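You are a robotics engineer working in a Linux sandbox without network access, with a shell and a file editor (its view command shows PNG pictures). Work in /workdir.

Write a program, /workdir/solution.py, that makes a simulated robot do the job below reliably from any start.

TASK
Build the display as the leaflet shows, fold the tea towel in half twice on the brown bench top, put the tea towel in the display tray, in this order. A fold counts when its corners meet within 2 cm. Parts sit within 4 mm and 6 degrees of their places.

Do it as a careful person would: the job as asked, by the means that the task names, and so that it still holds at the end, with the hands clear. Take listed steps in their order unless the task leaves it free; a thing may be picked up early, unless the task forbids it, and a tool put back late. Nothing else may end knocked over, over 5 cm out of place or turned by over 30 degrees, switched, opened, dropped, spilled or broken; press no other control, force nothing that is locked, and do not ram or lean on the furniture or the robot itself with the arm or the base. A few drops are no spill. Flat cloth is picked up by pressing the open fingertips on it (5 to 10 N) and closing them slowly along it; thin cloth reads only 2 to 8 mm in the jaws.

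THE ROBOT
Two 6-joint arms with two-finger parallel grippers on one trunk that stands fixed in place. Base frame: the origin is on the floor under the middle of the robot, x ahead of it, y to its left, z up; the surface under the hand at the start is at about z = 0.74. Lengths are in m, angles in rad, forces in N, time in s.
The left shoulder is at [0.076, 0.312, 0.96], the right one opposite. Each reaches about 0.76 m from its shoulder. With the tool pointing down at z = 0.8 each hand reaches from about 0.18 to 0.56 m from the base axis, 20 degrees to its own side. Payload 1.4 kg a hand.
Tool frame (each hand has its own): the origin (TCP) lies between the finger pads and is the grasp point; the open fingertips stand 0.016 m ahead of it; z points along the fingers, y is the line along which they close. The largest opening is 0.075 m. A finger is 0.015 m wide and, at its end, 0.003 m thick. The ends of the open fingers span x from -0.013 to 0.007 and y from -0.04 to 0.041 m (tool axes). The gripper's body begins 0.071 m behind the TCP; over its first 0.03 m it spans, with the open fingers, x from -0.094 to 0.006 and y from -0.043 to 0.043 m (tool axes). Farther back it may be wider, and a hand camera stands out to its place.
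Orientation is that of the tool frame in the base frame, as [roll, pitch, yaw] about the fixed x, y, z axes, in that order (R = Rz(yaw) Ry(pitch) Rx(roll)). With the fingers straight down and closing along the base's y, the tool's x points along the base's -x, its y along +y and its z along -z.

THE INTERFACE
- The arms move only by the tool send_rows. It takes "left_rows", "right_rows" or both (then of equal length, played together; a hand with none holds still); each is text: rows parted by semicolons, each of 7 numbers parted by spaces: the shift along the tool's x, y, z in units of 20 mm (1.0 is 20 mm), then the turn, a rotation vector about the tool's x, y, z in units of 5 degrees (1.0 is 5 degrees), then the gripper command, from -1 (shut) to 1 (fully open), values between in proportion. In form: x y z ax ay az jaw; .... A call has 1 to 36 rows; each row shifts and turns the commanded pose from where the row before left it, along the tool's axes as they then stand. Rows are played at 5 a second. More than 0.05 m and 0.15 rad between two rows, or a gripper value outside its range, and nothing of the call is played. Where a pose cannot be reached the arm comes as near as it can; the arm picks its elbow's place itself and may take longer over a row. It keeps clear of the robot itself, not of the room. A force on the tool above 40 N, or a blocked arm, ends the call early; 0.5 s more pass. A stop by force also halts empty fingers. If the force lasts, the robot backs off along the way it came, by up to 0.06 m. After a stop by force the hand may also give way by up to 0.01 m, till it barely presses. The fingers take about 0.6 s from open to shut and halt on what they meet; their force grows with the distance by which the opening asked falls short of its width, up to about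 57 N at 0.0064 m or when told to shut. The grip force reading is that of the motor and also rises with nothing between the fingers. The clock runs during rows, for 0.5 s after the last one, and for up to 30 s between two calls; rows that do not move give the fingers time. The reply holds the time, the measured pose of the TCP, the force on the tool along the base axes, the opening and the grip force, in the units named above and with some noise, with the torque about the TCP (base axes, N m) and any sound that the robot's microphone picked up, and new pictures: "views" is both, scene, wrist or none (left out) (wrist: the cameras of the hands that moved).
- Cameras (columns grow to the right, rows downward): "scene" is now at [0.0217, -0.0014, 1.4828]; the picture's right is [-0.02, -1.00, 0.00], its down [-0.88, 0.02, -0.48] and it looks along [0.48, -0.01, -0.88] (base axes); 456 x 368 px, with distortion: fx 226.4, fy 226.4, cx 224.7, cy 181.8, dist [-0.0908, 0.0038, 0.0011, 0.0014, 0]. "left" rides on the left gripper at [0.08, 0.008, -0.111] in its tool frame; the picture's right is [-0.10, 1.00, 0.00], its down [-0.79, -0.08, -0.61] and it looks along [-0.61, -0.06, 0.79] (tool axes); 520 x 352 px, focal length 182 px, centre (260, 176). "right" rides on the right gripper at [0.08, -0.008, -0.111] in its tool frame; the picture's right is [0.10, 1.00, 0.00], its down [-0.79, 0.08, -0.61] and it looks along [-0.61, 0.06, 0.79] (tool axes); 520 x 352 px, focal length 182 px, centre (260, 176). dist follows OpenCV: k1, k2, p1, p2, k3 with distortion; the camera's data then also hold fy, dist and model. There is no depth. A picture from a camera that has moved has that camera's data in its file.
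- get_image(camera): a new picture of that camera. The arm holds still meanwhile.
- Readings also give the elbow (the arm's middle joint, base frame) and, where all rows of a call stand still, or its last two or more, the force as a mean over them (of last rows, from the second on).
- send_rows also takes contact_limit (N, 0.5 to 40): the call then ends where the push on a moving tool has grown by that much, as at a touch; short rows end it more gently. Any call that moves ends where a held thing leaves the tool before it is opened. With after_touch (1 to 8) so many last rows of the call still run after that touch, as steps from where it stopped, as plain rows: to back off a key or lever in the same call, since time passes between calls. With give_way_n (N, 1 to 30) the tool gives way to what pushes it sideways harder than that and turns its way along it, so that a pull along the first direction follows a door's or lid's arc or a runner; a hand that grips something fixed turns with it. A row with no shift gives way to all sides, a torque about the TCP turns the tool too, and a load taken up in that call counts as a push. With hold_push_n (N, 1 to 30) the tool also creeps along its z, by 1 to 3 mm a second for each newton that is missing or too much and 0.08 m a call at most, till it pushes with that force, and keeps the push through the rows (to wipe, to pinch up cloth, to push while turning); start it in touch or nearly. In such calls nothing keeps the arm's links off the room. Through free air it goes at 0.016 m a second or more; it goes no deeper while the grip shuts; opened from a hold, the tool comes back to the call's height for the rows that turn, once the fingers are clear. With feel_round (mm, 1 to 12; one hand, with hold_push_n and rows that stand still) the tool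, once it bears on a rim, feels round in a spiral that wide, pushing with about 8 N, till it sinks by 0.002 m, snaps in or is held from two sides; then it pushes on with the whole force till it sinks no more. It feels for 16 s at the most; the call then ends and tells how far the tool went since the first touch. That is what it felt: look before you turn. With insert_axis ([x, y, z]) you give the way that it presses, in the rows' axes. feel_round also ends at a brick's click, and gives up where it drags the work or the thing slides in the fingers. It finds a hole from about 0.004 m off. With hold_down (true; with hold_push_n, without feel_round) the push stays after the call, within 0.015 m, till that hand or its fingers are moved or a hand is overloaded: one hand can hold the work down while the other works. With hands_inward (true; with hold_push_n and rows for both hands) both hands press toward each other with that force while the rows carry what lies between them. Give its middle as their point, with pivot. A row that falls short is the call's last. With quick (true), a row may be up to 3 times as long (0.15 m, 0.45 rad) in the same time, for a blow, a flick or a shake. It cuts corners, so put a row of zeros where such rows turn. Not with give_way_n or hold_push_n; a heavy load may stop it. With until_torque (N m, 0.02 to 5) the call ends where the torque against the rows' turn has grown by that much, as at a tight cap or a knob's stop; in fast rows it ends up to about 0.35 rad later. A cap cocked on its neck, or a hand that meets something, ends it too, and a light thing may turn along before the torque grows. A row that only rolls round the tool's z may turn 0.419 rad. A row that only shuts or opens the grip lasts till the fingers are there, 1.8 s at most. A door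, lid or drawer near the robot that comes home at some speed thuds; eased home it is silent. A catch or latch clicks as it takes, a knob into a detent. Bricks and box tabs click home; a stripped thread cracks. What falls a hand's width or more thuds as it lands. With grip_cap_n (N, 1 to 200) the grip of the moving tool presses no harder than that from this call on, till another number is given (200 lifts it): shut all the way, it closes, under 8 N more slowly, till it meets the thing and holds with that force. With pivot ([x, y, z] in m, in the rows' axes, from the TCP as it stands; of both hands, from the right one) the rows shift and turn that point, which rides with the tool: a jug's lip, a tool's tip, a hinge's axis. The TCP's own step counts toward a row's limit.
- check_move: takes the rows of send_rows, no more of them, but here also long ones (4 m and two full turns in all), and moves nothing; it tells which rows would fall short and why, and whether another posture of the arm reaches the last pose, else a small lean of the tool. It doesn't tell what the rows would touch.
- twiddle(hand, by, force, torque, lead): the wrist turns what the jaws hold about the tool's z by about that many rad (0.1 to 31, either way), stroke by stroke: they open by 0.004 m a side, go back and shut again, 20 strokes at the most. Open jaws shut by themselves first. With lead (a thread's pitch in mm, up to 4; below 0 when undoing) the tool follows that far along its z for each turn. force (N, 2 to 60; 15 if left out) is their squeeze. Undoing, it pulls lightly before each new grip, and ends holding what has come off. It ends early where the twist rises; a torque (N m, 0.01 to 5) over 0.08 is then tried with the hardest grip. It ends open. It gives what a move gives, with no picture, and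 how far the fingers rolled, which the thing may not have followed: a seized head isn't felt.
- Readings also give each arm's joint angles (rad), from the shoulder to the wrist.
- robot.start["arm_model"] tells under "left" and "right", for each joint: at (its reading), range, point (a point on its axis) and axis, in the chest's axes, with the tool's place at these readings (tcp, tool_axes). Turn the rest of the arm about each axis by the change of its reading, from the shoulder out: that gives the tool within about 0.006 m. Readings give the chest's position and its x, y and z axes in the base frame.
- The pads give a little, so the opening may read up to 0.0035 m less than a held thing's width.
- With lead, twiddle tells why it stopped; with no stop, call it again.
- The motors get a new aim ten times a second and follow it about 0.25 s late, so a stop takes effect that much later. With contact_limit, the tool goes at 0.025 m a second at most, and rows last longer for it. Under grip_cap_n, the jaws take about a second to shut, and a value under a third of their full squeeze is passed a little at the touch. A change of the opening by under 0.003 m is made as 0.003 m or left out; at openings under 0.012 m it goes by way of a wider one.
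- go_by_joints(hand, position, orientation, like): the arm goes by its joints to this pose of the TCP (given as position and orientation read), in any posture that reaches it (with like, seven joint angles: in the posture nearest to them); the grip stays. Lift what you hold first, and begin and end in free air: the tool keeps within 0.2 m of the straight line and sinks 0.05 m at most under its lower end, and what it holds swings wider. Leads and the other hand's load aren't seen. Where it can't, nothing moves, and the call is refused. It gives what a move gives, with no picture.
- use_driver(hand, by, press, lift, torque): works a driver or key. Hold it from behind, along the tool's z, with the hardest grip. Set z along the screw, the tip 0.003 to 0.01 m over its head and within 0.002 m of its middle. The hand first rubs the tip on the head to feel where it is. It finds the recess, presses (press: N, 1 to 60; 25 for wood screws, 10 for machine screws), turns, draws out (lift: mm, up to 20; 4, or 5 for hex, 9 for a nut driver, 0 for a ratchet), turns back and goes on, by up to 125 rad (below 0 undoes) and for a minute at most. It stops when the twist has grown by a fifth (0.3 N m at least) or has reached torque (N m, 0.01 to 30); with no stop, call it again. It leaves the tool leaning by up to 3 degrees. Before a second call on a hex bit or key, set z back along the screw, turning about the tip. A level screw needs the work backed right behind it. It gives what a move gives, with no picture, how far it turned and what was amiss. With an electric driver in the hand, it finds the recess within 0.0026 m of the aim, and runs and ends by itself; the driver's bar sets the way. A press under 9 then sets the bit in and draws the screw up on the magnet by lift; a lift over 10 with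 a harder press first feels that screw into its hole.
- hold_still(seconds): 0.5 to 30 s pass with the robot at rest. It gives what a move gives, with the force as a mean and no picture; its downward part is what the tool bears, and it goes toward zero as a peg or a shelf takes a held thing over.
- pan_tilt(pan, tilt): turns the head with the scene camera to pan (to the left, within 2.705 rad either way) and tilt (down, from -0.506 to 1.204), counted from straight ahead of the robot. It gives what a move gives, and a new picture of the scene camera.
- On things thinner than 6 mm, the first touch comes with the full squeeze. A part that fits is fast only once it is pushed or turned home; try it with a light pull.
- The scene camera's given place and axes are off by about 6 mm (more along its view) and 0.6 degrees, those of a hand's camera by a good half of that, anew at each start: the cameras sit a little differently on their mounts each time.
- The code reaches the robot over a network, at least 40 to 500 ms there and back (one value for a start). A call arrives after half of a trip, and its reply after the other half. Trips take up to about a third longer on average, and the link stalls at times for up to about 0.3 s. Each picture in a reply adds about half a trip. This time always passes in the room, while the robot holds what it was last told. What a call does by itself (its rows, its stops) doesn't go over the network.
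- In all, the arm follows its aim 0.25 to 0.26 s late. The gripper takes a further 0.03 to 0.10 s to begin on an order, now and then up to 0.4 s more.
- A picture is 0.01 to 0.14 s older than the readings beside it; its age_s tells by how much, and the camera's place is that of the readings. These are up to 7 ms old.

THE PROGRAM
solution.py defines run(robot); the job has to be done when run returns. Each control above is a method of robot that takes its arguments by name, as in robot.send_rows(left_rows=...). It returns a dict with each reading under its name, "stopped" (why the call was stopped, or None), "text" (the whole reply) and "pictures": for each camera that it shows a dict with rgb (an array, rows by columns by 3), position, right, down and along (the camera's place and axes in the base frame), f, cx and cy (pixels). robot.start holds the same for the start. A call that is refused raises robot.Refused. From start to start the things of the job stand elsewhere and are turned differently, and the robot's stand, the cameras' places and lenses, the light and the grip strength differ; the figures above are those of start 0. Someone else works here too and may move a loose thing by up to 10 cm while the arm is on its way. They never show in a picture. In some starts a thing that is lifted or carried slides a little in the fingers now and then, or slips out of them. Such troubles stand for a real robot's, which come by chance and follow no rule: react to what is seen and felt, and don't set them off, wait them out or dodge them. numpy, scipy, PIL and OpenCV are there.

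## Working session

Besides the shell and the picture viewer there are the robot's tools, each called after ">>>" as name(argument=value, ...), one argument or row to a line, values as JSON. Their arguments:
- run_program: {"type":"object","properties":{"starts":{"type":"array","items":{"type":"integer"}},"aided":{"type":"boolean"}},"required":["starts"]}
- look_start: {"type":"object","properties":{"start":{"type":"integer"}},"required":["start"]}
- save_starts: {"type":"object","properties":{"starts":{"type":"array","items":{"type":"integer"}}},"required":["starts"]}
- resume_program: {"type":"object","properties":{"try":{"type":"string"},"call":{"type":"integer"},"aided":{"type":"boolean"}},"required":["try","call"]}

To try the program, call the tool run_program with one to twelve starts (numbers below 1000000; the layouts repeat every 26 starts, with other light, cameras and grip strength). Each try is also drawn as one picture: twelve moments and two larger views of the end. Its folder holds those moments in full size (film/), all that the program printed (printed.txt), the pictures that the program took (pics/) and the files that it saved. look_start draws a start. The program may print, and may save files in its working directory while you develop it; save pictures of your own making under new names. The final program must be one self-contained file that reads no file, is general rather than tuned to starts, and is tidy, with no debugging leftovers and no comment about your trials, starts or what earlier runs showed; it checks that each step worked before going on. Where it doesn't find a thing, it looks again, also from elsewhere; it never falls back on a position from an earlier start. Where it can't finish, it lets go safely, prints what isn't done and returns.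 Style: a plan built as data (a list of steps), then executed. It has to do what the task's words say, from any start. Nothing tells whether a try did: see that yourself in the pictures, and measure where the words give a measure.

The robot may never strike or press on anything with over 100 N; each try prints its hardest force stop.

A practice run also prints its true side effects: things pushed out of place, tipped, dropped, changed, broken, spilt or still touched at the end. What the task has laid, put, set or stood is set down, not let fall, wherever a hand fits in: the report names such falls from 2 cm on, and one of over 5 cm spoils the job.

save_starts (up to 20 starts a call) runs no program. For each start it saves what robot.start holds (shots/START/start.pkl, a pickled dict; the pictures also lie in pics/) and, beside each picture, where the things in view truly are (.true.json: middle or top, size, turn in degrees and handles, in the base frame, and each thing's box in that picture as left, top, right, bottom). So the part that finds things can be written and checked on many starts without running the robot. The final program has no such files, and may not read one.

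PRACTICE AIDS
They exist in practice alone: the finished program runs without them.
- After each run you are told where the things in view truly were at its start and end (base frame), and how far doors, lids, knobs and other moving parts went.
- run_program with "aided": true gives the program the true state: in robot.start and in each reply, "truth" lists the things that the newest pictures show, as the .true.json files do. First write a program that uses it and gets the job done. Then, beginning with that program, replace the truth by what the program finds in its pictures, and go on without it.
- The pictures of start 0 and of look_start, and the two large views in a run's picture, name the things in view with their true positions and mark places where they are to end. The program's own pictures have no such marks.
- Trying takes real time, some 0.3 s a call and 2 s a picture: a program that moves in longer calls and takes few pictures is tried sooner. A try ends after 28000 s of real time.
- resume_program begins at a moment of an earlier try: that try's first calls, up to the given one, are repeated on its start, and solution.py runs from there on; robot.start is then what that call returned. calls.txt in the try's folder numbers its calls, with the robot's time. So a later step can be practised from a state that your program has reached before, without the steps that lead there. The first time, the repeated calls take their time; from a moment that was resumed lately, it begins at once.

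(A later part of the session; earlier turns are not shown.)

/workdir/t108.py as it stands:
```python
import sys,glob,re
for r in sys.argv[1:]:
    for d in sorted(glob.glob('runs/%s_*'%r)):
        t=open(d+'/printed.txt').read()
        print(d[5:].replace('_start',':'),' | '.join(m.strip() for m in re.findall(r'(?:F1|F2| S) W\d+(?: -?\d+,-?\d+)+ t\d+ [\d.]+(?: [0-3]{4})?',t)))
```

```bash
cd /workdir && for d in runs/051_* runs/052_*; do echo "== $d"; grep -v "^calls" $d/printed.txt | cut -c1-260 | grep -E "Trouble|1[789]:|in tray|D " | tail -7; done | cut -c1-200
```

```text
== runs/051_start260
7:184 8:243 9:309  [348 right lead 3]  D p 58,148,47 /3 | p -62,148,47 /3 | s -2,144,107 0/3 | l -2,150,23 1/0 | h -1,141,158 -1/3
16:527 17:542 18:586  a 2 -4 w 3.3 2.7 L-0.2 s0  622 S W24 -13,-19 -9,-8 -1,-4 3,6 t48 0.25
  in tray [26. 26.]
19:622   D s -0,150,107 0/0 | l -0,151,23 0/0 | h -0,149,158 -2/0
== runs/051_start263
7:220 8:279 9:346   D p 61,152,47 /3 | p -59,153,47 /3 | s 0,156,107 0/3 | l 1,150,23 0/0 | h 1,159,158 -2/3
14:502 15:516 Trouble when trying to fold the towel again: no way to fold the towel
Trouble when trying to fold the towel again: no way to fold the towel
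Trouble when trying to fold the towel again: no way to fold the towel
Trouble when trying to fold the towel again: no way to fold the towel
Trouble when trying to fold the towel again: no way to fold the towel
== runs/051_start265
4:26 5:49 6:115 7:170 8:226 9:289   D p 60,148,47 /3 | p -60,148,47 /3 | s 0,144,107 0/3 | l -1,150,23 1/0 | h 1,139,158 10/6
16:501 17:513 18:572  a -1 -10 w 6.5 4.3 L-0.2 s0  607 S W36 -9,-8 -7,0 14,-32 16,-23 t51 0.25
  in tray [24. 26.]
19:607   D s 1,150,107 0/0 | l -0,151,23 0/0 | h 1,150,158 10/0
== runs/051_start268
6:152 7:206 8:264 Trouble when trying to fit the sign: the sign has slipped in the fingers
Trouble when trying to fit the sign: the sign has slipped in the fingers
9:367  [386 right lead 3]  D p 57,153,47 /4 | p -63,152,47 /4 | s -5,156,107 0/4 | l -0,150,23 0/0 | h -6,161,158 -1/4
16:581 17:595 18:634  a -1 0 w 7.3 2.5 L-0.5 s0  670 S W18 -2,-3 9,-2 6,5 17,6 t38 0.24
  in tray [29. 18.]
19:670   D p -59,151,47 /0 | s 1,151,107 0/0 | l -0,150,23 0/0 | h 1,151,158 -2/0
== runs/051_start272
  D p 59,150,47 /0 | p -61,150,47 /0 | s -1,151,107 0/0 | l 0,150,23 0/0 | h -1,151,158 1/0
16:541 17:555 18:596  a -2 5 w 3.1 3.7 L-0.3 s0  632 S W23 -1,-5 -2,-8 -4,-13 -5,-17 t34 0.28
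  in tray [15. 13.]
19:632   D s 1,151,107 0/0 | l 1,151,23 0/0 | h 1,151,158 0/0
== runs/051_start279
  D p 59,150,47 /0 | p -61,149,47 /0 | s -1,149,107 0/0 | l -1,150,23 0/0 | h -1,149,158 -6/0
16:515 17:528 18:562  a 2 - w 6.6 3.8 L-0.2 s0  597 S W19 -15,-11 -11,1 -3,-15 1,-2 t37 0.27
  in tray [14. 19.]
19:597   D p -60,150,47 /0 | s 0,149,107 0/0 | l -1,150,23 -1/0 | h 0,149,158 -7/0
== runs/051_start287
4:26 5:46 6:131 Trouble when trying to fit the first post: the right arm cannot reach [ 0.591 -0.267  0.804]
7:205 8:284 9:353   D p 60,148,47 /3 | p -60,148,47 /3 | s -0,144,107 0/3 | l -0,150,23 0/0 | h -1,141,158 1/3
16:558 17:572 18:599  a -1 -3 w 4.3 7.8 L-0.2 s0  635 S W20 -1,-3 -6,5 -1,-18 -6,-10 t43 0.26
  in tray [26. 22.]
19:635   D p 61,147,47 /3 | p -60,148,47 /3 | s 1,143,107 0/3 | l -0,150,23 0/0 | h 1,140,158 1/3
== runs/051_start292
4:26 5:48 6:113 7:169 8:228 9:292 Trouble when trying to fit the hoop: no way to get the hoop to its place
Trouble when trying to fit the hoop: no way to get the hoop to its place
Trouble when trying to fit the hoop: no way to get the hoop to its place
Trouble when trying to fit the hoop: no way to get the hoop to its place
Trouble when trying to fit the hoop: no way to get the hoop to its place
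== runs/051_start296
4:26 Trouble when trying to set the tray up for building: the tray does not get to its place
5:124 6:189 7:243 8:302 9:369   D p 59,152,47 /3 | p -61,151,47 /3 | s -1,156,107 0/3 | l -1,150,23 1/0 | h -1,159,158 0/3
16:576 17:590 18:634  a 1 -1 w 2.9 4.7 L-0.3 s0  669 S W16 0,5 1,8 4,-4 5,-1 t48 0.25
  in tray [29. 22.]
19:669   D s -1,151,107 0/0 | l -1,150,23 0/0 | h -1,152,158 0/0
== runs/051_start300
4:26 5:49 Trouble when trying to fit the label: no way to get the label to its place
Trouble when trying to fit the label: no way to get the label to its place
Trouble when trying to fit the label: no way to get the label to its place
Trouble when trying to fit the label: no way to get the label to its place
Trouble when trying to fit the label: no way to get the label to its place
== runs/051_start308
  D p 61,147,47 /3 | p -59,148,47 /3 | s 1,144,107 0/3 | l 1,149,23 0/0 | h -1,141,158 1/3
14:482 15:495 Trouble when trying to fold the towel again: no way to fold the towel
Trouble when trying to fold the towel again: no way to fold the towel
Trouble when trying to fold the towel again: no way to fold the towel
Trouble when trying to fold the towel again: no way to fold the towel
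Trouble when trying to fold the towel again: no way to fold the towel
== runs/051_start311
4:26 5:46 6:107 7:166 8:244 9:310   D p 61,151,47 /3 | p -60,152,47 /3 | s -0,155,107 0/3 | l 1,149,23 -1/0 | h 0,158,158 -3/3
16:526 17:540 18:563  a -2 -7 w 3.6 4.0 L-0.2 s0  598 S W17 -12,2 -5,12 -5,-10 2,0 t50 0.25
  in tray [28. 22.]
19:598   D p 60,153,47 /3 | p -60,152,47 /3 | s -1,156,107 0/3 | l -1,150,23 0/0 | h -1,159,158 -3/3
== runs/052_start260
4:26 5:48 6:112 7:168 8:219 Trouble when trying to fit the sign: the left arm was stopped: stopped in row 8 (left hand): the held thing left the tool; the commanded pose is now the measured one
Trouble when trying to fit the sign: the sign does not get to its place
Trouble when trying to fit the sign: the left arm does not follow its aim
Trouble when trying to fit the sign: the left arm does not follow its aim
Trouble when trying to fit the sign: the left arm does not follow its aim
== runs/052_start263
9:314  [348 left lead 3]  D p 59,150,47 /0 | p -61,150,47 /0 | s -2,149,107 0/0 | l -0,150,23 0/0 | h -1,148,158 0/0
10:368  T0,-1,0  D p 59,150,47 /0 | p -61,150,47 /0 | s -1,149,107 0/0 | l -0,150,23 0/0 | h -1,149,158 0/0
17:537 18:551 19:565 Trouble when trying to push the folded towel back: no way to make room for the tray
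Trouble when trying to push the folded towel back: no way to make room for the tray
Trouble when trying to push the folded towel back: no way to make room for the tray
Trouble when trying to push the folded towel back: no way to make room for the tray
Trouble when trying to push the folded towel back: no way to make room for the tray
== runs/052_start265
6:131 7:187 8:241 Trouble when trying to fit the sign: the sign has slipped in the fingers
 [291 right lead 3]9:319  [363 row 3 (right hand): 40 N ] [364 row 3 (right hand): 40 N ]Trouble when trying to fit the hoop: row 1 steps farther than a row can; nothing moved
 [370 row 1 (right hand): 40 N ] [374 left lead 4]Trouble when trying to fit the hoop: the hoop is not to be found
Trouble when trying to fit the hoop: the hoop is not to be found
Trouble when trying to fit the hoop: the hoop is not to be found
Trouble when trying to fit the hoop: the right hand missed the hoop
== runs/052_start268
8:286 9:348   D p 60,149,47 /1 | p -60,150,47 /0 | s -0,148,107 0/1 | l 1,150,23 0/0 | h -0,147,158 3/1
10:423  T0,0,-1  D p 61,150,47 /0 | p -59,150,47 /0 | s 1,150,107 0/0 | l 1,150,23 0/0 | h -0,150,158 -1/0
17:592 18:606 19:620 20:634 21:679  a -1 -5 w 2.8 6.7 L-0.5 s0  715 S W235 14,8 9,-4 226,6 221,-6 t43 0.4
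  in tray [-76.  32.]
== runs/052_start272
7:200 8:260 9:320   D p 62,149,47 /0 | p -58,151,47 /0 | s 1,149,107 0/0 | l 2,150,23 0/0 | h 2,149,158 0/0
10:377  T2,0,0  D p 62,149,47 /0 | p -58,151,47 /0 | s 2,149,107 0/0 | l 2,150,23 0/0 | h 2,149,158 -1/0
17:540 18:554 19:568 20:582 21:626  a 2 -4 w 0.0 2.7 L-0.2 s0Trouble when trying to lay the towel in the tray: the fingers have not caught the towel
  in tray [-72.  23.]
== runs/052_start279
4:26 5:48 6:107 7:166 8:225 9:288   D p 61,150,47 /0 | p -59,150,47 /0 | s 1,151,107 0/0 | l -0,150,23 0/0 | h 1,151,158 1/0
10:349  T1,0,1  D p 61,150,47 /0 | p -59,151,47 /0 | s 1,150,107 0/0 | l -0,150,23 0/0 | h 1,150,158 1/0
17:512 18:527 19:541 20:555 21:577  a 2 -6 w 2.8 2.4 L-0.3 s0  612 S W256 19,4 2,-5 253,31 236,21 t43 0.42
  in tray [-81.  37.]
== runs/052_start287
  D p 60,150,47 /0 | p -59,150,47 /0 | s 0,151,107 0/0 | l 9,181,9 2/0 | h 0,151,158 2/0
10:412  T1,0,0  D p 60,149,47 /0 | p -59,150,47 /0 | s 0,150,107 0/0 | l 9,181,9 2/0 | h 0,150,158 -1/0
11:429 12:447 13:460 Trouble when trying to smooth the towel: the towel is not where it was
Trouble when trying to smooth the towel: the towel is not where it was
Trouble when trying to smooth the towel: the towel is not where it was
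Trouble when trying to smooth the towel: the towel is not where it was
Trouble when trying to smooth the towel: the towel is not where it was
== runs/052_start292
7:208 8:269 9:337   D p 59,148,47 /3 | p -61,148,47 /3 | s -1,145,107 0/3 | l -1,150,23 0/0 | h -0,143,158 0/3
10:416  T1,0,0  D p 59,151,47 /0 | p -61,150,47 /0 | s -1,151,107 0/0 | l -1,150,23 0/0 | h 0,150,158 0/0
17:587 18:601 19:615 20:629 21:671  a 1 -1 w 1.5 4.2 L-0.3 s0  706 S W121 -3,-9 -53,-20 116,-31 66,-41 t40 0.25
  in tray [3. 8.]
== runs/052_start296
4:26 Trouble when trying to set the tray up for building: the tray does not get to its place
Trouble when trying to set the tray up for building: the tray does not get to its place
Trouble when trying to set the tray up for building: the tray does not get to its place
5:265 6:335 7:390 8:452 9:521   D p 61,149,47 /0 | p -59,149,47 /0 | s 1,150,107 0/0 | l 1,150,23 0/0 | h 1,151,158 0/0
10:581  T0,-1,0  D p 61,149,47 /0 | p -59,149,47 /0 | s 1,150,107 0/0 | l 1,150,23 0/0 | h 1,150,158 0/0
17:751 18:765 19:779 20:793 21:839  a -5 1 w 2.1 2.9 L-0.2 s0  874 S W192 18,46 -155,51 191,-16 17,-11 t49 0.27
  in tray [1. 9.]
== runs/052_start300
4:26 5:44 Trouble when trying to fit the label: the left hand missed the label
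Trouble when trying to fit the label: the left hand missed the label
Trouble when trying to fit the label: the left hand missed the label
Trouble when trying to fit the label: the left hand missed the label
Trouble when trying to fit the label: the left hand missed the label
== runs/052_start308
8:247 9:314   D p 60,150,47 /0 | p -60,150,47 /0 | s -0,150,107 0/0 | l 1,150,23 -1/0 | h -0,150,158 -1/0
10:371  T0,0,0  D p 60,150,47 /0 | p -60,150,47 /0 | s -0,151,107 0/0 | l 1,150,23 -1/0 | h -0,151,158 0/0
17:541 18:555 19:569 20:583 21:624  a 1 -3 w 2.0 9.0 L-0.5 s0  660 S W152 -1,-5 8,-32 141,2 150,-24 t51 0.29
  in tray [-2.  2.]
== runs/052_start311
6:146 7:204 8:263 9:331  [362 right lead 4] [363 right lead 4]Trouble when trying to fit the hoop: the right hand missed the hoop
  D p 59,150,47 /0 | p -62,149,47 /0 | s -2,150,107 0/0 | l -2,149,23 0/0 | h -2,150,158 2/0
10:413  T1,7,1 T1,0,1  D p 59,149,47 /0 | p -62,149,47 /0 | s -2,149,107 1/0 | l -2,149,23 0/0 | h -2,150,158 1/0
17:596 18:610 19:624 20:638 21:682  a -2 -6 w 5.8 3.2 L-0.2 s0  718 S W228 2,-26 0,-9 227,7 225,24 t50 0.42
  in tray [-92.  34.]
```

```bash
cd /workdir && for r in 050_start156 051_start268 052_start268 053_start166 055_start156 056_start156 057_start156; do f=runs/$r/solution.py; echo "== $r $(stat -c %y $f | cut -c12-16)"; grep "^CONFIG" $f | cut -c1-420; grep -A 30 "def make_plan" $f | grep -E "towel|fetch" | sed 's/^ *//' | cut -d, -f2- | tr '\n' ' '; echo; grep -A 4 "^PAR" $f | grep -v "^TILTS" | tr -s ' ' | tr '\n' ' '; echo; done; python3 t108.py 056 057 058 | cut -c1-150
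```

```text
== 050_start156 16:34
CONFIG={'exp': 'cloth1', 'verbose': 0, 'acts': '', 'par': [{'swing2': 1.1, 'leans2': (1.0, 0.85, 0.6, 0.3), 'last': 14, 'watch': (1,), 'tags': (2, 4, 'open')}, {'swing2': 1.1, 'last': 14, 'watch': (1,), 'tags': (2, 4, 'open')}]}
 lambda: (job.turn_towel(), job.smooth_towel())),  job.fold, 0.0),  job.turn_towel),  job.fold, 0.0),  job.push_towel_back),  job.fetch_tray),  job.stow_towel), 
PAR = dict(opening=0.052, force=8.0, lean=0.6, sweep=0.125, inset=0.014, off=0.01, drag=5.0, pull=0.002, carry=0.048, loose=0.005, spine=0.02,  force2=8.0, opening2=0.052, pace=0.006, clear=0.04, swing=0.6, swing2=0.6, leans=(0.6, 0.3), leans2=(0.6, 0.3), spot=(0.11, 0.11), spot2=(0.11, 0.06), pull2=0.002, tilt=0.45,  stack=0.001, roll=0.15, force3=10.0, stroke=0.03, light=3.0, release=0.024, head=0.018, pull3=0.007,  skew=0.01, skew2=0.038, shift=0.0015, shift2=0.0, hand=1, gain=0.8, lift=0.062, gap=0.03) 
== 051_start268 16:56
CONFIG={'exp': 'full', 'verbose': 0, 'par': [{}, {'beyond': 0.1}]}
 job.turn_towel),  job.smooth_towel),  job.fold, 0.0),  job.turn_towel),  job.fold, 0.0),  job.push_towel_back),  job.fetch_tray),  job.stow_towel), 
PAR = dict(opening=0.052, force=8.0, lean=0.6, sweep=0.125, inset=0.014, off=0.01, drag=5.0, pull=0.002, carry=0.048, loose=0.005, spine=0.02,  force2=11.0, opening2=0.052, pace=0.006, clear=0.04, swing=0.6, swing2=1.1, leans=(0.6, 0.3), leans2=(0.85, 0.6, 0.3), beyond=0.0, spot=(0.11, 0.11), spot2=(0.11, 0.06), pull2=0.002, tilt=0.45,  stack=0.001, roll=0.15, force3=10.0, stroke=0.03, light=3.0, release=0.024, head=0.018, pull3=0.007,  skew=-0.01, skew2=0.038, shift=0.0015, shift2=0.0, hand=1, gain=0.8, lift=0.062, gap=0.03) 
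== 052_start268 17:46
CONFIG={'exp': 'full', 'verbose': 0, 'par': [{'round': 1, 'head': 0.026, 'skew': -0.022}, {'round': 1, 'head': 0.026}]}
 job.turn_towel, (0.11, 0.11)),  job.smooth_towel),  job.fold),  job.turn_towel, (0.11, 0.06), 0),  job.fold),  lambda: PAR["round"] and job.turn_towel((0.08, 0.05), 0)),  lambda: PAR["round"] and job.turn_towel((0.08, 0.05), -90)),  job.push_towel_back),  job.fetch_tray),  job.stow_towel), 
PAR = dict(opening=0.052, force=8.0, lean=0.6, sweep=0.125, inset=0.014, off=0.01, drag=5.0, pull=0.002, carry=0.048, loose=0.005, spine=0.02,  force2=11.0, opening2=0.052, pace=0.006, clear=0.04, swing=0.6, leans=((0.6, 0.6), (0.3, 0.6)), leans2=((0.85, 1.1), (0.6, 0.85), (0.6, 0.6), (0.3, 0.6)), round=0, pull2=0.002, tilt=0.45,  stack=0.001, roll=0.15, force3=10.0, stroke=0.03, light=3.0, release=0.024, head=0.018, pull3=0.007,  skew=-0.01, skew2=0.038, shift=0.0015, shift2=0.0, hand=1, gain=0.8, lift=0.062, gap=0.03) 
== 053_start166 18:42
CONFIG={'exp': 'full', 'verbose': 0, 'acts': '', 'skip': (4, 5, 6, 7, 8, 9, 10, 20), 'last': 19, 'par': [{'relay': 1, 'watch': (1, 2), 'tags': ('shut', 2, 'open')}, {'relay': 1, 'spine': 0.009, 'watch': (1, 2), 'tags': ('shut', 2, 'open')}]}
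 job.turn_towel, (0.11, 0.11)),  job.smooth_towel),  job.fold),  job.turn_towel, (0.11, 0.06), 0),  job.fold),  job.push_towel_back),  job.fetch_tray),  job.stow_towel), 
PAR = dict(opening=0.052, force=8.0, lean=0.6, sweep=0.125, inset=0.014, off=0.01, drag=5.0, pull=0.002, carry=0.048, loose=0.012, spine=0.02,  force2=11.0, opening2=0.052, pace=0.006, clear=0.04, swing=0.6, leans=((0.6, 0.6), (0.3, 0.6)), leans2=((0.85, 1.1), (0.6, 0.85), (0.6, 0.6), (0.3, 0.6)), reach=0.004, pull2=0.002, tilt=0.45,  stack=0.001, roll=0.15, force3=10.0, stroke=0.03, light=3.0, release=0.024, head=0.018, pull3=0.007,  skew=-0.01, skew2=0.038, shift=0.0015, shift2=0.0, hand=1, gain=0.8, lift=0.062, gap=0.03) 
== 055_start156 19:26
CONFIG={'exp': 'full', 'verbose': 0, 'acts': '', 'skip': (4, 5, 6, 7, 8, 9, 10, 20), 'last': 16, 'par': [{'drift': 1}, {'over': 3, 'drift': 1}]}
 job.turn_towel, (0.11, 0.11)),  job.smooth_towel),  job.fold),  job.turn_towel, (0.11, 0.06), 0),  job.fold),  job.push_towel_back),  job.fetch_tray),  job.stow_towel), 
PAR = dict(opening=0.052, force=8.0, lean=0.6, sweep=0.125, inset=0.014, off=0.01, drag=5.0, pull=0.002, carry=0.048, loose=0.012, spine=0.013, tension=0.008, tension2=0.0, over=0.0,  force2=11.0, opening2=0.052, pace=0.006, clear=0.04, swing=0.6, leans=((0.6, 0.6), (0.3, 0.6)), leans2=((0.85, 1.1), (0.6, 0.85), (0.6, 0.6), (0.3, 0.6)), reach=0.0015, pull2=0.002, tilt=0.45,  stack=0.001, roll=0.15, force3=10.0, stroke=0.03, light=3.0, release=0.024, head=0.018, pull3=0.007,  skew=-0.01, skew2=0.065, shift=0.0015, shift2=-0.003, hand=1, gain=0.8, lift=0.062, gap=0.03) 
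== 056_start156 20:04
CONFIG={'exp': 'full', 'verbose': 0, 'acts': '', 'par': [{'skip': (4, 5, 6, 7, 8, 9, 10, 19), 'last': 18, 'watch': (1, 2), 'tags': ('shut', 0, 1, 2, 'open'), 'strips': 1}, {'skip': (4, 5, 6, 7, 8, 9, 10, 19), 'last': 18, 'watch': (1, 2), 'tags': ('shut', 0, 1, 2, 'open'), 'strips': 1, 'force2': 15.0, 'stack': 0.004}, {'last': 10}, {'last': 10}, {'last': 10}, {'last': 10}]}
 job.turn_towel, (0.11, 0.11)),  job.smooth_towel),  job.fold),  job.turn_towel, (0.11, 0.06), 180),  job.fold),  job.fetch_tray),  job.stow_towel), 
PAR = dict(opening=0.052, force=8.0, sweep=0.125, inset=0.014, off=0.012, drag=5.0, pull=0.002, carry=0.055, loose=0.012, spine=0.02, tension=0.008, tension2=0.0, over=3,  force2=11.0, opening2=0.052, pace=0.006, clear=0.04, swing=0.6, leans=((0.6, 0.6), (0.3, 0.6)), leans2=((0.85, 1.1), (0.6, 0.85), (0.6, 0.6), (0.3, 0.6)), reach=0.004, pull2=0.002, tilt=0.45,  stack=0.002, roll=0.15, force3=10.0, stroke=0.03, light=3.0, release=0.04, aside=0.0,  skew=-0.016, skew2=0.0, shift=0.0015, shift2=0.0, lift=0.075, gap=0.05) 
== 057_start156 21:06
CONFIG={'exp': 'full', 'verbose': 0, 'acts': '', 'skip': (4, 5, 6, 7, 8, 9, 10, 20), 'last': 19, 'par': [{'near': 1, 'depth': 0.02, 'touch': 2.0, 'pats': ('F2', 'S'), 'strips': 0}, {'near': -1, 'depth': 0.014, 'touch': 2.0, 'pats': ('F2', 'S'), 'strips': 0}]}
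 job.turn_towel, (0.11, 0.11)),  job.smooth_towel),  job.fold),  job.turn_towel, (0.11, 0.06), 180),  job.smooth_towel),  job.fold),  job.fetch_tray),  job.stow_towel), 
PAR = dict(opening=0.052, force=8.0, sweep=0.125, inset=0.014, off=0.012, drag=5.0, pull=0.002, carry=0.055, loose=0.012, spine=0.02, tension=0.008, tension2=0.0, over=0,  force2=11.0, opening2=0.052, pace=0.006, clear=0.04, swing=0.6, leans=((0.6, 0.6), (0.3, 0.6)), leans2=((0.85, 1.1), (0.6, 0.85), (0.6, 0.6), (0.3, 0.6)), reach=0.004, pull2=0.002, tilt=0.45,  stack=0.002, roll=0.15, force3=10.0, stroke=0.04, start=0.06, near=1, hem=(0.007, 0.015), room=(0.012, 0.012), release=0.04, aside=0.0,  skew=-0.016, skew2=-0.03, shift=0.0015, shift2=0.0, lift=0.075, gap=0.05) 
056:156 F1 W6 4,1 1,1 t17 0.51 | F2 W34 -10,9 -2,-17 -3,34 5,7 t30 0.27 1203 | S W20 4,-2 -8,1 20,-2 8,1 t34 0.26
056:158 F1 W24 1,12 -20,12 t19 0.53
056:161 F1 W21 0,6 -19,6 t20 0.51 | F2 W22 -13,5 -2,-11 -7,21 4,4 t42 0.27 1230 | S W11 -5,-8 -6,-3 5,-4 4,1 t40 0.26
056:166 F1 W8 8,-2 -3,-1 t16 0.52 | F2 W21 -12,2 -16,0 7,12 3,10 t31 0.28 1230 | S W42 6,-13 -21,9 36,-21 9,1 t34 0.26
056:168 F1 W15 -1,5 -14,5 t31 0.51 | F2 W21 -6,-3 -2,-21 0,17 4,-1 t41 0.27 1230 | S W25 -3,-3 -16,7 19,-15 6,-5 t48 0.26
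056:175 F1 W6 2,-3 2,-1 t26 0.52 | F2 W37 -13,9 -1,-1 22,22 34,11 t37 0.27 1230 | S W41 -3,4 -4,13 38,-1 37,8 t69 0.27
056:183 F1 W27 -4,11 -24,11 t19 0.53 | F2 W28 -13,-4 -1,-28 -6,19 6,-5 t38 0.28 1230 | S W21 -11,0 -9,-20 2,9 4,-11 t43 0.28
056:186 F1 W7 1,0 -4,0 t18 0.53 | F2 W73 3,2 1,-16 -68,20 -70,2 t37 0.25 1230
056:189 F1 W7 0,-3 3,-5 t17 0.53 | F2 W136 -64,96 9,120 14,15 87,39 t40 0.29 0123
056:196 F1 W7 7,1 -5,1 t18 0.52 | F2 W30 -3,-3 -4,-15 4,25 3,13 t43 0.28 1230 | S W20 -8,0 -7,-4 2,16 3,12 t35 0.27
056:202 F1 W6 3,0 -1,0 t17 0.52 | F2 W19 -7,1 -4,-12 3,17 6,4 t39 0.26 1230 | S W24 0,-7 -12,6 20,-13 8,0 t40 0.27
056:207 F1 W182 -29,-47 90,157 t49 0.28
057:156 F1 W11 -1,-6 -7,-6 t19 0.53 | F2 W38 1,-5 -21,-5 -6,24 -28,24 t43 0.28 1230 | S W44 1,-3 -32,31 15,-5 -18,28 t45 0.28
057:159 F1 W5 1,-3 -1,-3 t18 0.53 | F2 W49 24,-1 -43,-7 44,21 -23,14 t43 0.25 0123 | S W77 31,-15 -21,-5 77,1 24,11 t64 0.25
057:161 F1 W9 3,-8 4,-7 t16 0.52 | F2 W26 7,5 -2,6 8,19 -1,20 t36 0.26 1230 | S W55 47,-24 -7,10 53,-18 -1,16 t50 0.26
057:166 F1 W8 1,-5 5,-4 t27 0.52 | F2 W27 -10,9 -12,-10 3,27 1,8 t49 0.27 1230 | S W25 2,5 -14,2 24,-8 8,-11 t48 0.26
057:168 F1 W7 2,-4 4,-4 t17 0.53 | F2 W56 -10,11 -16,33 -4,20 -10,41 t30 0.28 0123 | S W42 7,3 -36,22 15,0 -28,19 t37 0.27
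057:175 F1 W7 1,-5 -1,-5 t18 0.53 | F2 W266 -88,193 53,168 4,-55 146,-80 t43 0.35 1203
057:183 F1 W9 -1,-7 -2,-7 t18 0.54 | F2 W42 7,-2 -22,-3 -7,20 -36,19 t40 0.28 1230 | S W41 4,-5 -19,31 0,-2 -23,34 t44 0.29
057:186 F1 W7 -2,-4 3,-4 t22 0.52 | F2 W43 1,2 -3,-15 -27,33 -31,16 t37 0.26 1230 | S W32 3,4 -7,1 -17,20 -27,17 t41 0.27
057:189 F1 W8 -2,-4 -2,-6 t18 0.53 | F2 W29 -11,9 -4,-13 -2,28 5,5 t28 0.28 1203 | S W11 -3,5 -7,0 8,6 4,1 t39 0.25
057:196 F1 W9 -1,-6 -2,-7 t20 0.54 | F2 W39 -2,7 -4,-17 0,39 -2,15 t40 0.27 0123 | S W19 10,-2 -6,3 19,4 3,9 t38 0.27
057:202 F1 W10 -3,-8 -2,-9 t18 0.53 | F2 W45 6,-2 -6,-20 -19,36 -31,17 t35 0.28 1230 | S W29 14,-6 -6,-16 -3,18 -23,8 t37 0.26
057:207 F1 W149 -116,-93 9,-89 t20 0.62
058:156 F1 W19 -2,7 -17,7 t20 0.52 | F2 W23 -8,-1 -2,-16 -1,20 5,5 t51 0.25 1230 | S W19 -1,-6 -6,-12 12,8 7,2 t41 0.26
058:159 
058:161 F1 W22 -4,4 -21,5 t19 0.52 | F2 W28 -10,-2 -1,-21 -7,25 2,6 t31 0.26 1230 | S W176 16,-32 4,-15 135,-91 123,-74 t59 0.26
058:166 F1 W8 2,-6 4,-5 t24 0.53 | F2 W25 -9,0 -5,-12 1,23 5,10 t44 0.26 1230 | S W29 11,-16 -10,0 28,-9 7,7 t42 0.27
058:168 F1 W65 62,-22 3,-4 t35 0.48 | F2 W58 -3,4 -17,-7 54,18 40,6 t42 0.25 3201 | S W160 0,9 -13,-31 142,-44 129,-85 t54 0.33
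058:175 F1 W26 1,11 -24,9 t19 0.53 | F2 W27 -10,-10 -2,-22 -4,16 4,4 t35 0.27 1230 | S W92 3,-30 5,-4 56,-54 58,-28 t45 0.28
058:183 F1 W5 -2,-1 0,0 t27 0.52 | F2 W58 18,15 -22,-10 -15,7 -55,-18 t46 0.25 0321
058:186 F1 W9 -2,-5 5,-5 t22 0.52 | F2 W53 30,28 -17,8 -5,21 -52,1 t29 0.28 0321
058:189 F1 W7 -3,-3 3,-4 t23 0.52 | F2 W183 24,83 -28,124 -5,55 -57,96 t34 0.31 0321
058:196 F1 W17 0,6 -16,5 t28 0.52 | F2 W269 36,-54 94,-204 -94,180 -36,30 t41 0.31 0132
058:202 F1 W7 -1,-4 2,-4 t26 0.52
058:207 F1 W6 -2,-3 -1,-2 t18 0.53
```

```bash
cd /workdir && cat dt2.sh dry.py; cat runs/055_start*/printed.txt | cut -c1-220 | grep -v "^calls" | head -40
```

```text
(OMP_NUM_THREADS=1 python3 t30.py $1 > /tmp/a.txt & OMP_NUM_THREADS=1 python3 t30.py $2 > /tmp/b.txt; wait); cat /tmp/a.txt /tmp/b.txt
"""dry.py SEED layouts... : kinematic dry run of the plan (perception replaced by truth plus noise)"""
from lib import *
from t18 import truth_world
import traceback
DEAD_BAND[:]=0;BACKLASH[:]=0
class Fake:
    Refused=Exception
    def __init__(s,job): s.job=job;s.n=0;s.rows=0;s.grip={h:0 for h in SIDE}
def play(rig,aims,jaws=None,**o):
    rows=rig.rows_for(aims,jaws or {});F.n+=1;F.rows+=len(next(iter(rows.values())))
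    for h,r in rows.items():
        a=rig.arm[h];a.aim=a.joints.q=np.clip(r[-1][:6],Q_LOW,Q_HIGH);a.jaw=r[-1][6];a.width=max((a.jaw+1)/2*OPENING,F.grip[h])
        over=np.abs(a.aim-r[-1][:6]).max()
        if over>0.02: F.notes.append('limit %s %.2f'%(h,over))
    rig.stopped=None;return True
Rig.play=play;Arm.learn=lambda a:None
World.picture=lambda w,c:c;World.turn_head=lambda w,*a:'scene';World.orient_tray=lambda *a:None
World.see=lambda w,v,t:True
def wrapm(cls,name,before=None,after=None):
    f=getattr(cls,name)
    def g(*a,**k):
        if before: before(*a)
        r=f(*a,**k)
        if after: after(*a)
        return r
    setattr(cls,name,g)
def noisy(job,side,thing,grasp):
    a=job.arm[side];pads=pose(UP*PAD);d=np.clip(F.rng.normal(0,1,6),-2,2)*np.r_[.002,.0003,.002,.01,.04,.01]
    thing.local=pads@step(d)@inv(pads)@thing.local
wrapm(Job,'grip',lambda j,h,t,g:F.grip.__setitem__(h,g.width),noisy)
wrapm(Job,'drag_tray',lambda j,*a:F.grip.__setitem__('right',0.006))
wrapm(Job,'let_go',lambda j,h,*a:F.grip.__setitem__(h,0))
Entry.holds=lambda *a:True
def slide(job,part,e):
    job.rig.move('right',e.over(0)@inv(part.local));ok=F.rng.random()<0.8
    if ok: job.rig.move('right',e.seat@inv(part.local))
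    w=job.world;w.tray.local=w.tray.local@step(F.rng.normal(0,1,6)*np.r_[.002,.002,0,0,0,.01]);return ok
Job.slide_in=slide
for nm in 'pick set_down hand_over insert drag_tray'.split():
    wrapm(Job,nm,lambda j,*a,nm=nm:F.notes.append(nm[0]+''.join(x[0].upper() for x in a if isinstance(x,str))+('' if j.care==1 else '(%.1f)'%j.care)))
def dry(n,seed,first=4,last=99):
    global F
    w,job=truth_world(n);F=Fake(job);F.rng=np.random.default_rng([seed,n]);F.notes=[];t0=time.time()
    for h,a in w.arm.items():
        T=a.tool;a.joints.local=np.radians(F.rng.normal(0,1,6)*[.25,1,1.7,3,1.2,2.5]);a.joints.q=a.aim=a.solve(T);a.width=OPENING;a.jaw=1
        a.joints.parent.local=pose(F.rng.normal(0,.006,3))
    try:
        for name,f,*a in make_plan(job)[first:last+1]: F.notes.append('|');f(*a)
    except Exception as e: F.notes.append('FAIL '+repr(e)+' < '.join(f.name for f in traceback.extract_tb(e.__traceback__)[::-1][:5]))
    print(n,' '.join(F.notes),'%.0fs'%(time.time()-t0),flush=True);return job
if __name__=='__main__':
    for n in map(int,sys.argv[2:]): dry(n,int(sys.argv[1]))
11:26 12:46 13:60 14:74  a -18 -4 d137/127 d139/128 d140/129 d141/131 d141/131 d142/132 d142/133 d142/133 w 2.4 2.1 L0.3 s125  117 F1 W8 7,3 -5,4 t17 0.52
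15:117 16:131  a 14 4 i16 i15 m2 d86/94 d86/94 d86/94 d86/94 d86/94 d86/94 d86/93 d86/93 w 1.8 7.3 L0.8 s125  176 F2 W13 -11,-7 -7,-2 -3,-2 1,3 t29 0.28 0321
11:26 12:62 13:77 14:91  a -23 -5 d141/128 d141/129 d141/130 d142/130 d142/131 d142/131 d142/132 d142/131 w 6.1 3.1 L0.3 s125  134 F1 W24 2,12 -21,10 t28 0.52
15:134 16:148  a 6 1 i22 i23 m-2 d86/92 d86/92 d86/92 d86/92 d86/92 d86/92 d86/91 [182 row 3 (left hand): 40 N ]Trouble when trying to fold the towel again: stopped in row 3 (left hand): the force on the tool passed its 
 a 2 - i26 i27 m-3 i27 m1 d90/79 d90/79 d90/79 d90/79 d90/79 d90/79 d90/79 d90/79 w 6.5 3.7 L0.8 s125  245 F2 W37 -33,-15 -8,14 -24,-27 1,2 t29 0.28 0321
11:26 12:62 13:76 14:90  a -16 -8 d145/134 d145/136 d145/137 d145/137 d145/137 d144/137 d144/137 d144/137 w 2.2 2.2 L0.3 s125  133 F1 W17 -3,0 -15,-1 t20 0.51
15:133 16:147  a 13 5 i22 i21 m5 i21 m0 d83/92 d83/92 d83/92 d82/92 d82/92 d82/92 d82/92 d82/92 w 5.2 2.6 L0.8 s125  201 F2 W44 -4,20 6,31 2,13 12,24 t43 0.28 0231
11:26 12:57 13:71 14:85  a -18 -8 d136/134 d137/135 d138/135 d138/135 d139/136 d139/136 d140/136 d139/136 w 2.2 1.7 L0.3 s125  128 F1 W9 7,4 -2,5 t29 0.52
15:128 16:142  a 11 4 i10 i11 m-0 d84/101 d85/101 d85/100 d84/100 d84/100 d85/100 d83/99 d83/99 w 2.2 5.3 L0.8 s125  188 F2 W23 -8,3 -5,2 -5,19 -2,18 t34 0.28 0231
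11:24 12:61 13:75 14:89  a -20 -5 d141/137 d142/138 d143/140 d143/140 d144/141 d144/141 d144/140 d144/140 w 2.2 2.5 L0.3 s125  132 F1 W5 -2,2 1,1 t27 0.52
15:132 16:146  a 16 -0 i15 i16 m-1 d83/97 d83/97 d83/97 d83/97 d83/97 d83/97 d82/97 d82/97 w 3.6 2.5 L0.8 s125  191 F2 W25 -6,9 -16,6 3,-13 -7,-16 t40 0.26 0321
11:26 12:45 13:59 14:73  a -19 -4 d143/129 d144/130 d144/130 d144/131 d145/131 d145/132 d145/133 d145/133 w 2.2 2.2 L0.6 s125  116 F1 W6 0,1 -3,0 t18 0.53
15:116 16:130  a 6 6 i15 i16 m-1 d85/96 d86/97 d85/97 d84/96 d84/96 d84/96 d84/97 d84/97 w 1.9 2.4 L0.8 s125  176 F2 W22 -8,5 -14,3 10,-1 4,-3 t41 0.26 0321
11:26 12:49 13:63 14:77  a -14 -3 d137/134 d138/134 d139/135 d139/135 d140/135 d140/135 d141/135 d141/135 w 2.2 2.2 L0.6 s125  120 F1 W5 -3,2 -3,1 t18 0.53
15:120 16:134  a 8 8 i18 i18 m3 i18 m-1 d85/96 d86/96 d86/96 d85/97 d85/96 d85/96 d85/96 d85/96 w 3.2 4.5 L0.8 s125  187 F2 W19 -5,5 -3,12 0,-11 2,-4 t42 0.27 0321
11:26 12:65 13:79 14:93  a -19 -6 d138/132 d139/132 d139/132 d140/132 d140/132 d141/133 d141/133 d141/133 w 2.3 2.6 L0.6 s125  136 F1 W8 0,2 -6,1 t18 0.52
15:136 16:150  a 8 3 i19 i19 m2 d87/92 d87/92 d86/92 d86/92 d86/93 d86/93 d87/92 d87/92 w 0.0 0.0 L0.8 s125Trouble when trying to fold the towel again: the fingers have not caught the towel
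 a 10 3 i20 i19 m2 d89/92 d90/92 d89/91 d89/90 d88/91 d88/91 d88/91 d88/91 w 0.0 3.1 L0.8 s125Trouble when trying to fold the towel again: the fingers have not caught the towel
 a 13 - i20 i22 m1 d88/87 d88/86 d88/86 d87/85 d87/84 d87/84 d87/84 d87/84 w 6.2 8.0 L0.8 s125  272 F2 W45 18,11 -45,-3 37,7 -26,-7 t43 0.27 0231
11:26 12:62 13:76 14:90  a -15 -3 d140/139 d140/140 d141/141 d141/141 d141/141 d141/142 d142/142 d142/142 w 2.2 2.2 L0.3 s125  133 F1 W7 -2,0 -4,0 t19 0.53
15:133 16:147  a 12 7 i19 i18 m2 d90/94 d90/94 d90/94 d90/93 d89/93 d90/93 d90/93 d90/93 w 2.0 3.3 L0.8 s125  194 F2 W111 -36,81 -21,39 -25,62 -10,20 t43 0.29 0231
11:26 12:64 13:78 14:92  a -21 -0 d135/135 d136/136 d136/136 d138/138 d137/138 d138/138 d138/138 d138/138 w 2.1 2.1 L0.3 s125  135 F1 W8 7,4 0,6 t28 0.5
15:135 16:149  a 11 8 i11 m0 d84/99 d83/99 d83/99 d83/99 d83/99 d83/99 d83/98 d83/98 w 6.7 6.7 L0.8 s125  195 F2 W16 -12,-6 -8,-2 -3,-10 1,-6 t38 0.27 0321
11:26 12:44 13:58 14:72  a -13 -9 d139/133 d140/134 d141/134 d141/135 d142/135 d142/136 d142/136 d142/136 w 6.2 3.2 L0.3 s125  115 F1 W7 7,-1 5,-1 t16 0.53
15:115 16:129  a 18 4 i9 m0 d88/99 d88/99 d89/98 d88/98 d88/97 d88/96 d87/96 d88/96 w 0.0 6.8 L0.8 s125Trouble when trying to fold the towel again: the fingers have not caught the towel
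 a 16 2 i8 i8 m2 d95/93 d95/93 d95/93 d94/93 d94/93 d94/93 d94/93 d94/93 w 0.6 8.4 L0.8 s125Trouble when trying to fold the towel again: the fingers have not caught the towel
 a 12 4 i9 m-2 d94/92 d93/92 d94/93 d93/93 d93/92 d93/93 d92/92 d92/92 w 0.0 7.6 L0.8 s125Trouble when trying to fold the towel again: the fingers have not caught the towel
 a 19 -6 i9 i13 m1 d93/89 d92/89 d92/89 d92/88 d93/89 d93/88 d92/88 d92/88 w 3.6 2.2 L0.8 s125  288 F2 W263 24,-184 -114,-169 -9,-62 -148,-48 t32 0.4 0231
11:29 12:46 13:60 14:74  a -16 -4 d144/132 d145/134 d146/134 d147/135 d147/135 d147/136 d147/136 d147/136 w 6.9 2.3 L0.6 s125  117 F1 W5 -1,0 2,0 t28 0.52
15:117 16:131  a 6 5 i15 i15 m1 d87/93 d87/93 d88/93 d87/94 d87/94 d87/94 d87/93 d87/93 w 2.0 1.7 L0.8 s125  176 F2 W34 -22,17 6,20 -33,-1 -5,2 t44 0.24 0231
```

```bash
cd /workdir && cp -r src /tmp/src_2300 && for d in runs/053_*; do echo "${d#runs/053_start} $(grep -E "^15:|^17:|Trouble|in tray" $d/printed.txt | sed 's/< [^>]*>//g' | cut -c1-150 | tr '\n' '|')"; done; cat t30.py; sed -n '/def find_towel/,$p' src/i_world.py
```

```text
156 15:125 16:137  a 4 4 i12 i11 m1 w 6.3 7.7 L0.8 s125    200 F2 W26 -9,-7 -3,8 -4,-24 2,-8 t34 0.27 0321|17:200 18:214 19:254  a -4 -2 w 8.4 6.6 L-0.2 s0  295 S W28 -12,-10 -25,-6 12,-19 -1,-14 t48 0.26|  in tray [20. 28.]|
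158 15:149 16:163  a -1 5 i14 i14 m-3 i14 m1 w 3.7 2.4 L0.8 s125    232 F2 W23 -19,-10 -14,4 2,-13 7,1 t34 0.27 0321|17:232 18:246 19:272  a -13 2 w 3.4 2.4 L-0.2 s0  313 S W30 -24,-18 -16,0 -4,-20 4,-2 t48 0.27|  in tray [18. 14.]|
161 15:144 16:158  a 6 11 i26 i25 m1 w 2.2 7.4 L0.8 s125    220 F2 W65 -27,3 16,43 -44,-46 -1,-6 t49 0.28 0321|17:220 18:234 19:260  a -2 -3 w 3.3 0.0 L-0.2 s0Trouble when trying to lay the towel in the tray: the fingers have not caught the towel|  in tray [28. 26.]|
166 15:123 16:137  a 8 3 i13 i13 m1 w 2.2 3.1 L0.8 s125    199 F2 W11 -8,-1 -2,4 -4,-4 2,1 t35 0.27 0321|17:199 18:213 19:238  a 1 -2 w 3.1 3.4 L-0.3 s0  280 S W14 5,-7 -4,-2 10,-1 1,4 t40 0.25|  in tray [27. 23.]|
168 15:139 16:153  a 0 7 m0 w 2.9 3.2 L0.8 s125    215 F2 W20 -14,-8 -13,-8 -2,-3 -1,-3 t33 0.27 0321|17:215 18:229 19:256  a 0 -9 w 2.2 3.2 L-0.5 s0  297 S W28 -13,-10 -9,-7 -7,-16 -3,-12 t36 0.27|  in tray [24. 25.]|
175 15:125 16:139  a 2 5 i16 i16 m-2 w 1.9 2.6 L0.8 s125    203 F2 W23 -16,9 -7,11 -3,-6 6,-4 t38 0.28 0321|17:203 18:217 19:243  a -13 7 w 7.8 0.2 L-0.2 s0Trouble when trying to lay the towel in the tray: the fingers have not caught the towel|  in tray [36. 30.]|
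183 15:125 16:139  a 7 6 i12 i12 m1 w 2.9 4.2 L0.8 s125    202 F2 W17 -9,2 4,6 -11,-9 2,-5 t33 0.27 0321|17:202 18:216 19:242  a -2 -2 w 2.6 5.4 L-0.2 s0  283 S W18 1,-3 -6,-1 -2,-15 -9,-12 t35 0.25|  in tray [23. 14.]|
186 15:141 16:153  a 3 5 i12 i12 m-2 w 0.0 7.4 L0.8 s125Trouble when trying to fold the towel again: the fingers have not caught the towel| a 7 -0 i12 m-1 w 0.0 8.8 L0.8 s125Trouble when trying to fold the towel again: the fingers have not caught the towel| a 7 -3 i12 i12 m0 w 0.0 7.4 L0.8 s125Trouble when trying to fold the towel again: the fingers have not caught the towel|17:335 18:349 19:374  a -5 -1 w 2.3 3.7 L-0.2 s0  414 S W16 2,-10 -13,-7 12,-5 -3,-2 t35 0.25|  in tray [30. 14.]|
189 15:145 16:159  a 9 6 i16 i17 m-1 w 2.0 3.5 L0.8 s125    224 F2 W16 -8,-2 -4,-10 -3,-4 1,-12 t50 0.25 0321|17:224 18:238 19:282  a 2 1 [303 row 1 (left hand): the arm was blocked (arm near the other a] w 3.7 3.1 L-0.2 s0 [318 row 3 (left hand): the arm was |  in tray [-155.   43.]|
196 15:145 16:159  a 4 6 i13 i13 m-0 w 6.3 6.9 L0.8 s125    222 F2 W15 -11,-3 -1,-1 -6,-9 4,-7 t36 0.27 0321|17:222 18:234 19:271  a 3 -7 w 8.0 7.3 L-0.2 s0  311 S W22 -7,-10 -11,-8 1,-10 -3,-8 t49 0.25|  in tray [32. 19.]|
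202 15:127 16:141  a 16 1 i19 i17 m5 i18 m-3 i17 m2 w 6.8 7.6 L0.8 s125    218 F2 W22 -15,0 -3,10 -10,-18 2,-7 t34 0.27 0321|17:218 18:232 19:259  a -1 3 w 7.2 2.8 L-0.3 s0  299 S W23 -12,1 11,15 -1,-6 22,7 t48 0.27|  in tray [30. 29.]|
207 15:138 16:152  a 4 4 i13 i13 m-5 i13 m3 i13 m1 w 4.0 5.9 L0.8 s125    228 F2 W14 -9,-5 -6,-6 -2,-5 1,-6 t19 0.27 0321|17:228 18:242 19:284  a -9 1 w 8.3 3.3 L-0.2 s0  324 S W15 0,-6 -7,-6 8,-8 1,-8 t41 0.27|  in tray [28. 25.]|
from dry import *
import dry as D,os
World.find_towel=lambda w,v:True;World.towel_moved=lambda *a:False
World.stripe=lambda *a:None;Job.edge_miss=lambda *a:0.0;Job.note=lambda j,t:isinstance(t,str) and ',' in t and D.F.notes.append(t);World.cloth_edge=lambda *a:np.zeros((0,3));Job.strip=lambda *a:np.tile(np.sin(np.arange(401)/20),(9,1))
desc=lambda p:' '.join('%s%.0f'%(h[0],np.degrees(np.arcsin(np.clip(G[2,0],-1,1)))*-1) for h,G in p.items())
def lay(job,L,p):
    g=L.goal;D.F.notes.append('%s %.0f '%(g[:2,3].round(2),np.degrees(heading_of(-g[:3,0])))+desc(p)+' L%.1f s%.0f'%(L.lean,1000*getattr(L,'sweep',0))+('' if job.care==1 else '!'))
    D.F.grip.update(left=0,right=0)
wrapm(Job,'lay',lambda j,*a:D.F.grip.update(left=.002,right=.002),lay)
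wrapm(Job,'stow_towel',lambda j,*a:D.F.grip.update(right=.008),lambda j:D.F.grip.update(right=0))
b=Job.best_of
def best(job,o,what):
    r=b(job,o,what);D.F.last=r
    if 'tray' in what: s=r[0];D.F.notes.append('stow %s %.0f t%.1f L%.2f'%(s.goal[:2,3].round(2),np.degrees(heading_of(s.goal[:3,0])),np.arcsin(s.grip[1,2]),s.lean)+('' if job.care==1 else '!'))
    if 'turn' in what:
        path,G=r[-1];oh=[100*(job.world.front-Outline(T,job.world.towel.size).corners[:,0].min()) for T in path]
        D.F.notes.append(' '.join('%s%.0f'%(h[0],np.degrees(np.arccos(-G[2,2]))) for h,G in G.items())+'%s %.0f oh%.0f/%.0f j%.0f'%(path[-1][:2,3].round(2),np.degrees(heading_of(path[-1][:3,0])),max(oh),oh[-1],1000*max(gap(a,b)[0] for a,b in zip(path,path[1:])))+('' if job.care==1 else '!'))
    return r
Job.best_of=best
def plan(job):
    job.world.stripes=np.ones(2);w=job.world;w.tray.put(None,job.building_place(),STANDING,STANDING)
    for name,f,*a in make_plan(job):
        if name.startswith('fit'): a[0].put(a[1].host,a[1].T,SEATED,SEATED)
    return make_plan(job)[11:int(os.environ.get("LAST",17))+1]
D.make_plan=plan;PAR.update(eval("dict(%s)"%os.environ.get("P","")))
if __name__=='__main__':
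  for n in map(int,sys.argv[1:]): dry(n,0,0)
    def find_towel(self, view):
        """Finds the towel's rough outline as the largest patch with its blue in it, near where it is expected."""
        P, uv, shown = self.cloth_map(view, 0.004)
        blue = (sample(view.tint("blue"), uv) > 0.6) & shown
        pale = ndimage.binary_opening((sample(view.tones(), uv)[..., 0] > 0.33) & shown)
        labels, count = ndimage.label(pale & ndimage.binary_dilation(blue, iterations=4))
        away = np.linalg.norm(P[blue] - (self.towel.middle if self.towel else (0.42, 0, BENCH_Z)), axis=1)
        votes = np.bincount(labels[blue], np.exp(-(away / 0.35) ** 2), count + 2)[1:]
        if votes.max() < 200:
            return False
        middle, size, turn = cv2.minAreaRect(P[labels == 1 + votes.argmax()][:, :2].astype(np.float32))
        quarters = round((turn - (np.degrees(heading_of(self.towel.T[:3, 0])) if self.towel else 90)) / 90)
        before = self.towel
        self.towel = Outline(pose([*middle, BENCH_Z], rz(np.radians(turn - 90 * quarters))), size[::1 - 2 * (quarters % 2)])
        self.trace_towel(view)
        self.front = self.bench_front(view) or self.front or self.towel.corners[:, 0].min() - 0.025
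        if before:
            self.towel.complete(before.size, self.front)
        return True

    def towel_moved(self, view):
        """Whether the picture shows bare bench where the towel is believed to be."""
        local = lattice((-0.5, 0.5), (-0.5, 0.5), (0, 0), (50, 50, 1)) * np.r_[self.towel.size, 0]
        inside, P = (self.towel.size / 2 - np.abs(local[:, :2])).min(1), apply(self.towel.T, local)
        uv = view.project(P)
        shown = view.shows(uv) & ~hidden(view.T[:3, 3], P, self.screens(view)) & (P[:, 0] > self.front + 0.01)
        cloth = sample(view.tones(), uv)[..., 0] > 0.3
        return bool(((inside > 0.015) & ~cloth & shown).sum() > 0.04 * shown.sum())

    def bench_front(self, view):
        """Where the bench begins, judged by its far edge before the pale wall; None if that is unseen."""
        P = lattice((0.7, 1.3), (-0.45, 0.45), (BENCH_Z, BENCH_Z), (200, 31, 1)).reshape(31, -1, 3)
        uv = view.project(P)
        shown = view.shows(uv)
        shown[shown] = ~hidden(view.T[:3, 3], P[shown], self.screens(view))
        wood = np.clip((0.22 - sample(view.tones(), uv)[..., 0]) / 0.15, -1, 1) * shown
        ends = [row[k, 0] for row, tone, k in zip(P, wood, np.cumsum(wood, 1).argmax(1))
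                if 20 < k < 180 and tone[k - 20:k].mean() > 0.6 and tone[k:k + 20].mean() < -0.5]
        return np.percentile(ends, 65) - BENCH_DEPTH if len(ends) > 4 else None

    def read_stripes(self, view):
        """Notes to which side of the flat towel's middle the stripe lies, along the axis that runs across the picture."""
        axis = np.abs(self.towel.T[1, :2]).argmax()
        self.stripes[axis] = np.sign(self.stripe(view, self.towel.T @ pose(R=rz(axis * np.pi / 2)), 0.12, 0.1) or 1)

    def stripe(self, view, T, length=CHECK, width=0.02):
        """How far along x the towel's nearest light stripe lies from the origin of a frame on it; None if unseen."""
        local = lattice((-length, length), (-width, width), (0.004, 0.004), (90, 15, 1))
        P = apply(T, local)
        uv = view.project(P)
        shown = view.shows(uv) & ~hidden(view.T[:3, 3], P, self.screens(view))
        angles = local[shown, :1] * 2 * np.pi / CHECK * (1, 2, 3)
        terms = np.c_[np.cos(angles), np.sin(angles), np.ones(len(angles))]
        fit = np.linalg.lstsq(terms, -sample(view.tones(), uv)[shown, 0], rcond=None)[0]
        if shown.mean() < 0.3 or np.hypot(fit[0], fit[3]) < 0.06:
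            return None
        return np.arctan2(fit[3], fit[0]) * CHECK / (2 * np.pi)

    def cloth_strip(self, view, T):
        """The cloth's tones along a frame's x axis, every half millimetre; NaN where they are hidden."""
        P = apply(T, lattice((-0.1, 0.1), (-0.008, 0.016), (0, 0), (401, 9, 1))).reshape(9, -1, 3)
        uv = view.project(P)
        shown = view.shows(uv)
        shown[shown] = ~hidden(view.T[:3, 3], P[shown], self.screens(view))
        return np.where(shown, sample(view.tones(), uv)[..., 0], np.nan)

    def cloth_edge(self, view, T, half, out, reach=0.03):
        """Points at which the cloth ends, sought across a line that runs to either side of a frame's y axis."""
        count = int(half / 0.0025)
        P = apply(T, lattice((-half, half), (out - reach, out + reach), (0, 0), (count, int(reach / 0.0005), 1)))
        P = P.reshape(-1, count, 3).swapaxes(0, 1)
        uv = view.project(P)
        shown = view.shows(uv)
        shown[shown] = ~hidden(view.T[:3, 3], P[shown], self.screens(view))
        cloth = np.clip((sample(view.tones(), uv)[..., 0] - 0.3) / 0.15, -1, 1) * shown
        ends = np.clip(np.cumsum(cloth, 1).argmax(1), 8, P.shape[1] - 10)
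        return np.array([(row[k] + row[k + 1]) / 2 for row, tone, k in zip(P, cloth, ends)
                         if tone[k - 8:k].mean() > 0.6 and tone[k + 2:k + 9].mean() < -0.6]).reshape(-1, 3)

    def trace_towel(self, view):
        """Refines the towel's outline from its edges in a picture."""
        towel = self.towel
        seen = [self.cloth_edge(view, towel.T @ pose(UP * 0.002, rz((k - 1) * np.pi / 2)), towel.size[1 - k % 2] / 2 - 0.008,
                                towel.size[k % 2] / 2) for k in range(4)]
        if sum(map(len, seen)) > 10:
            towel.fit(seen)
```

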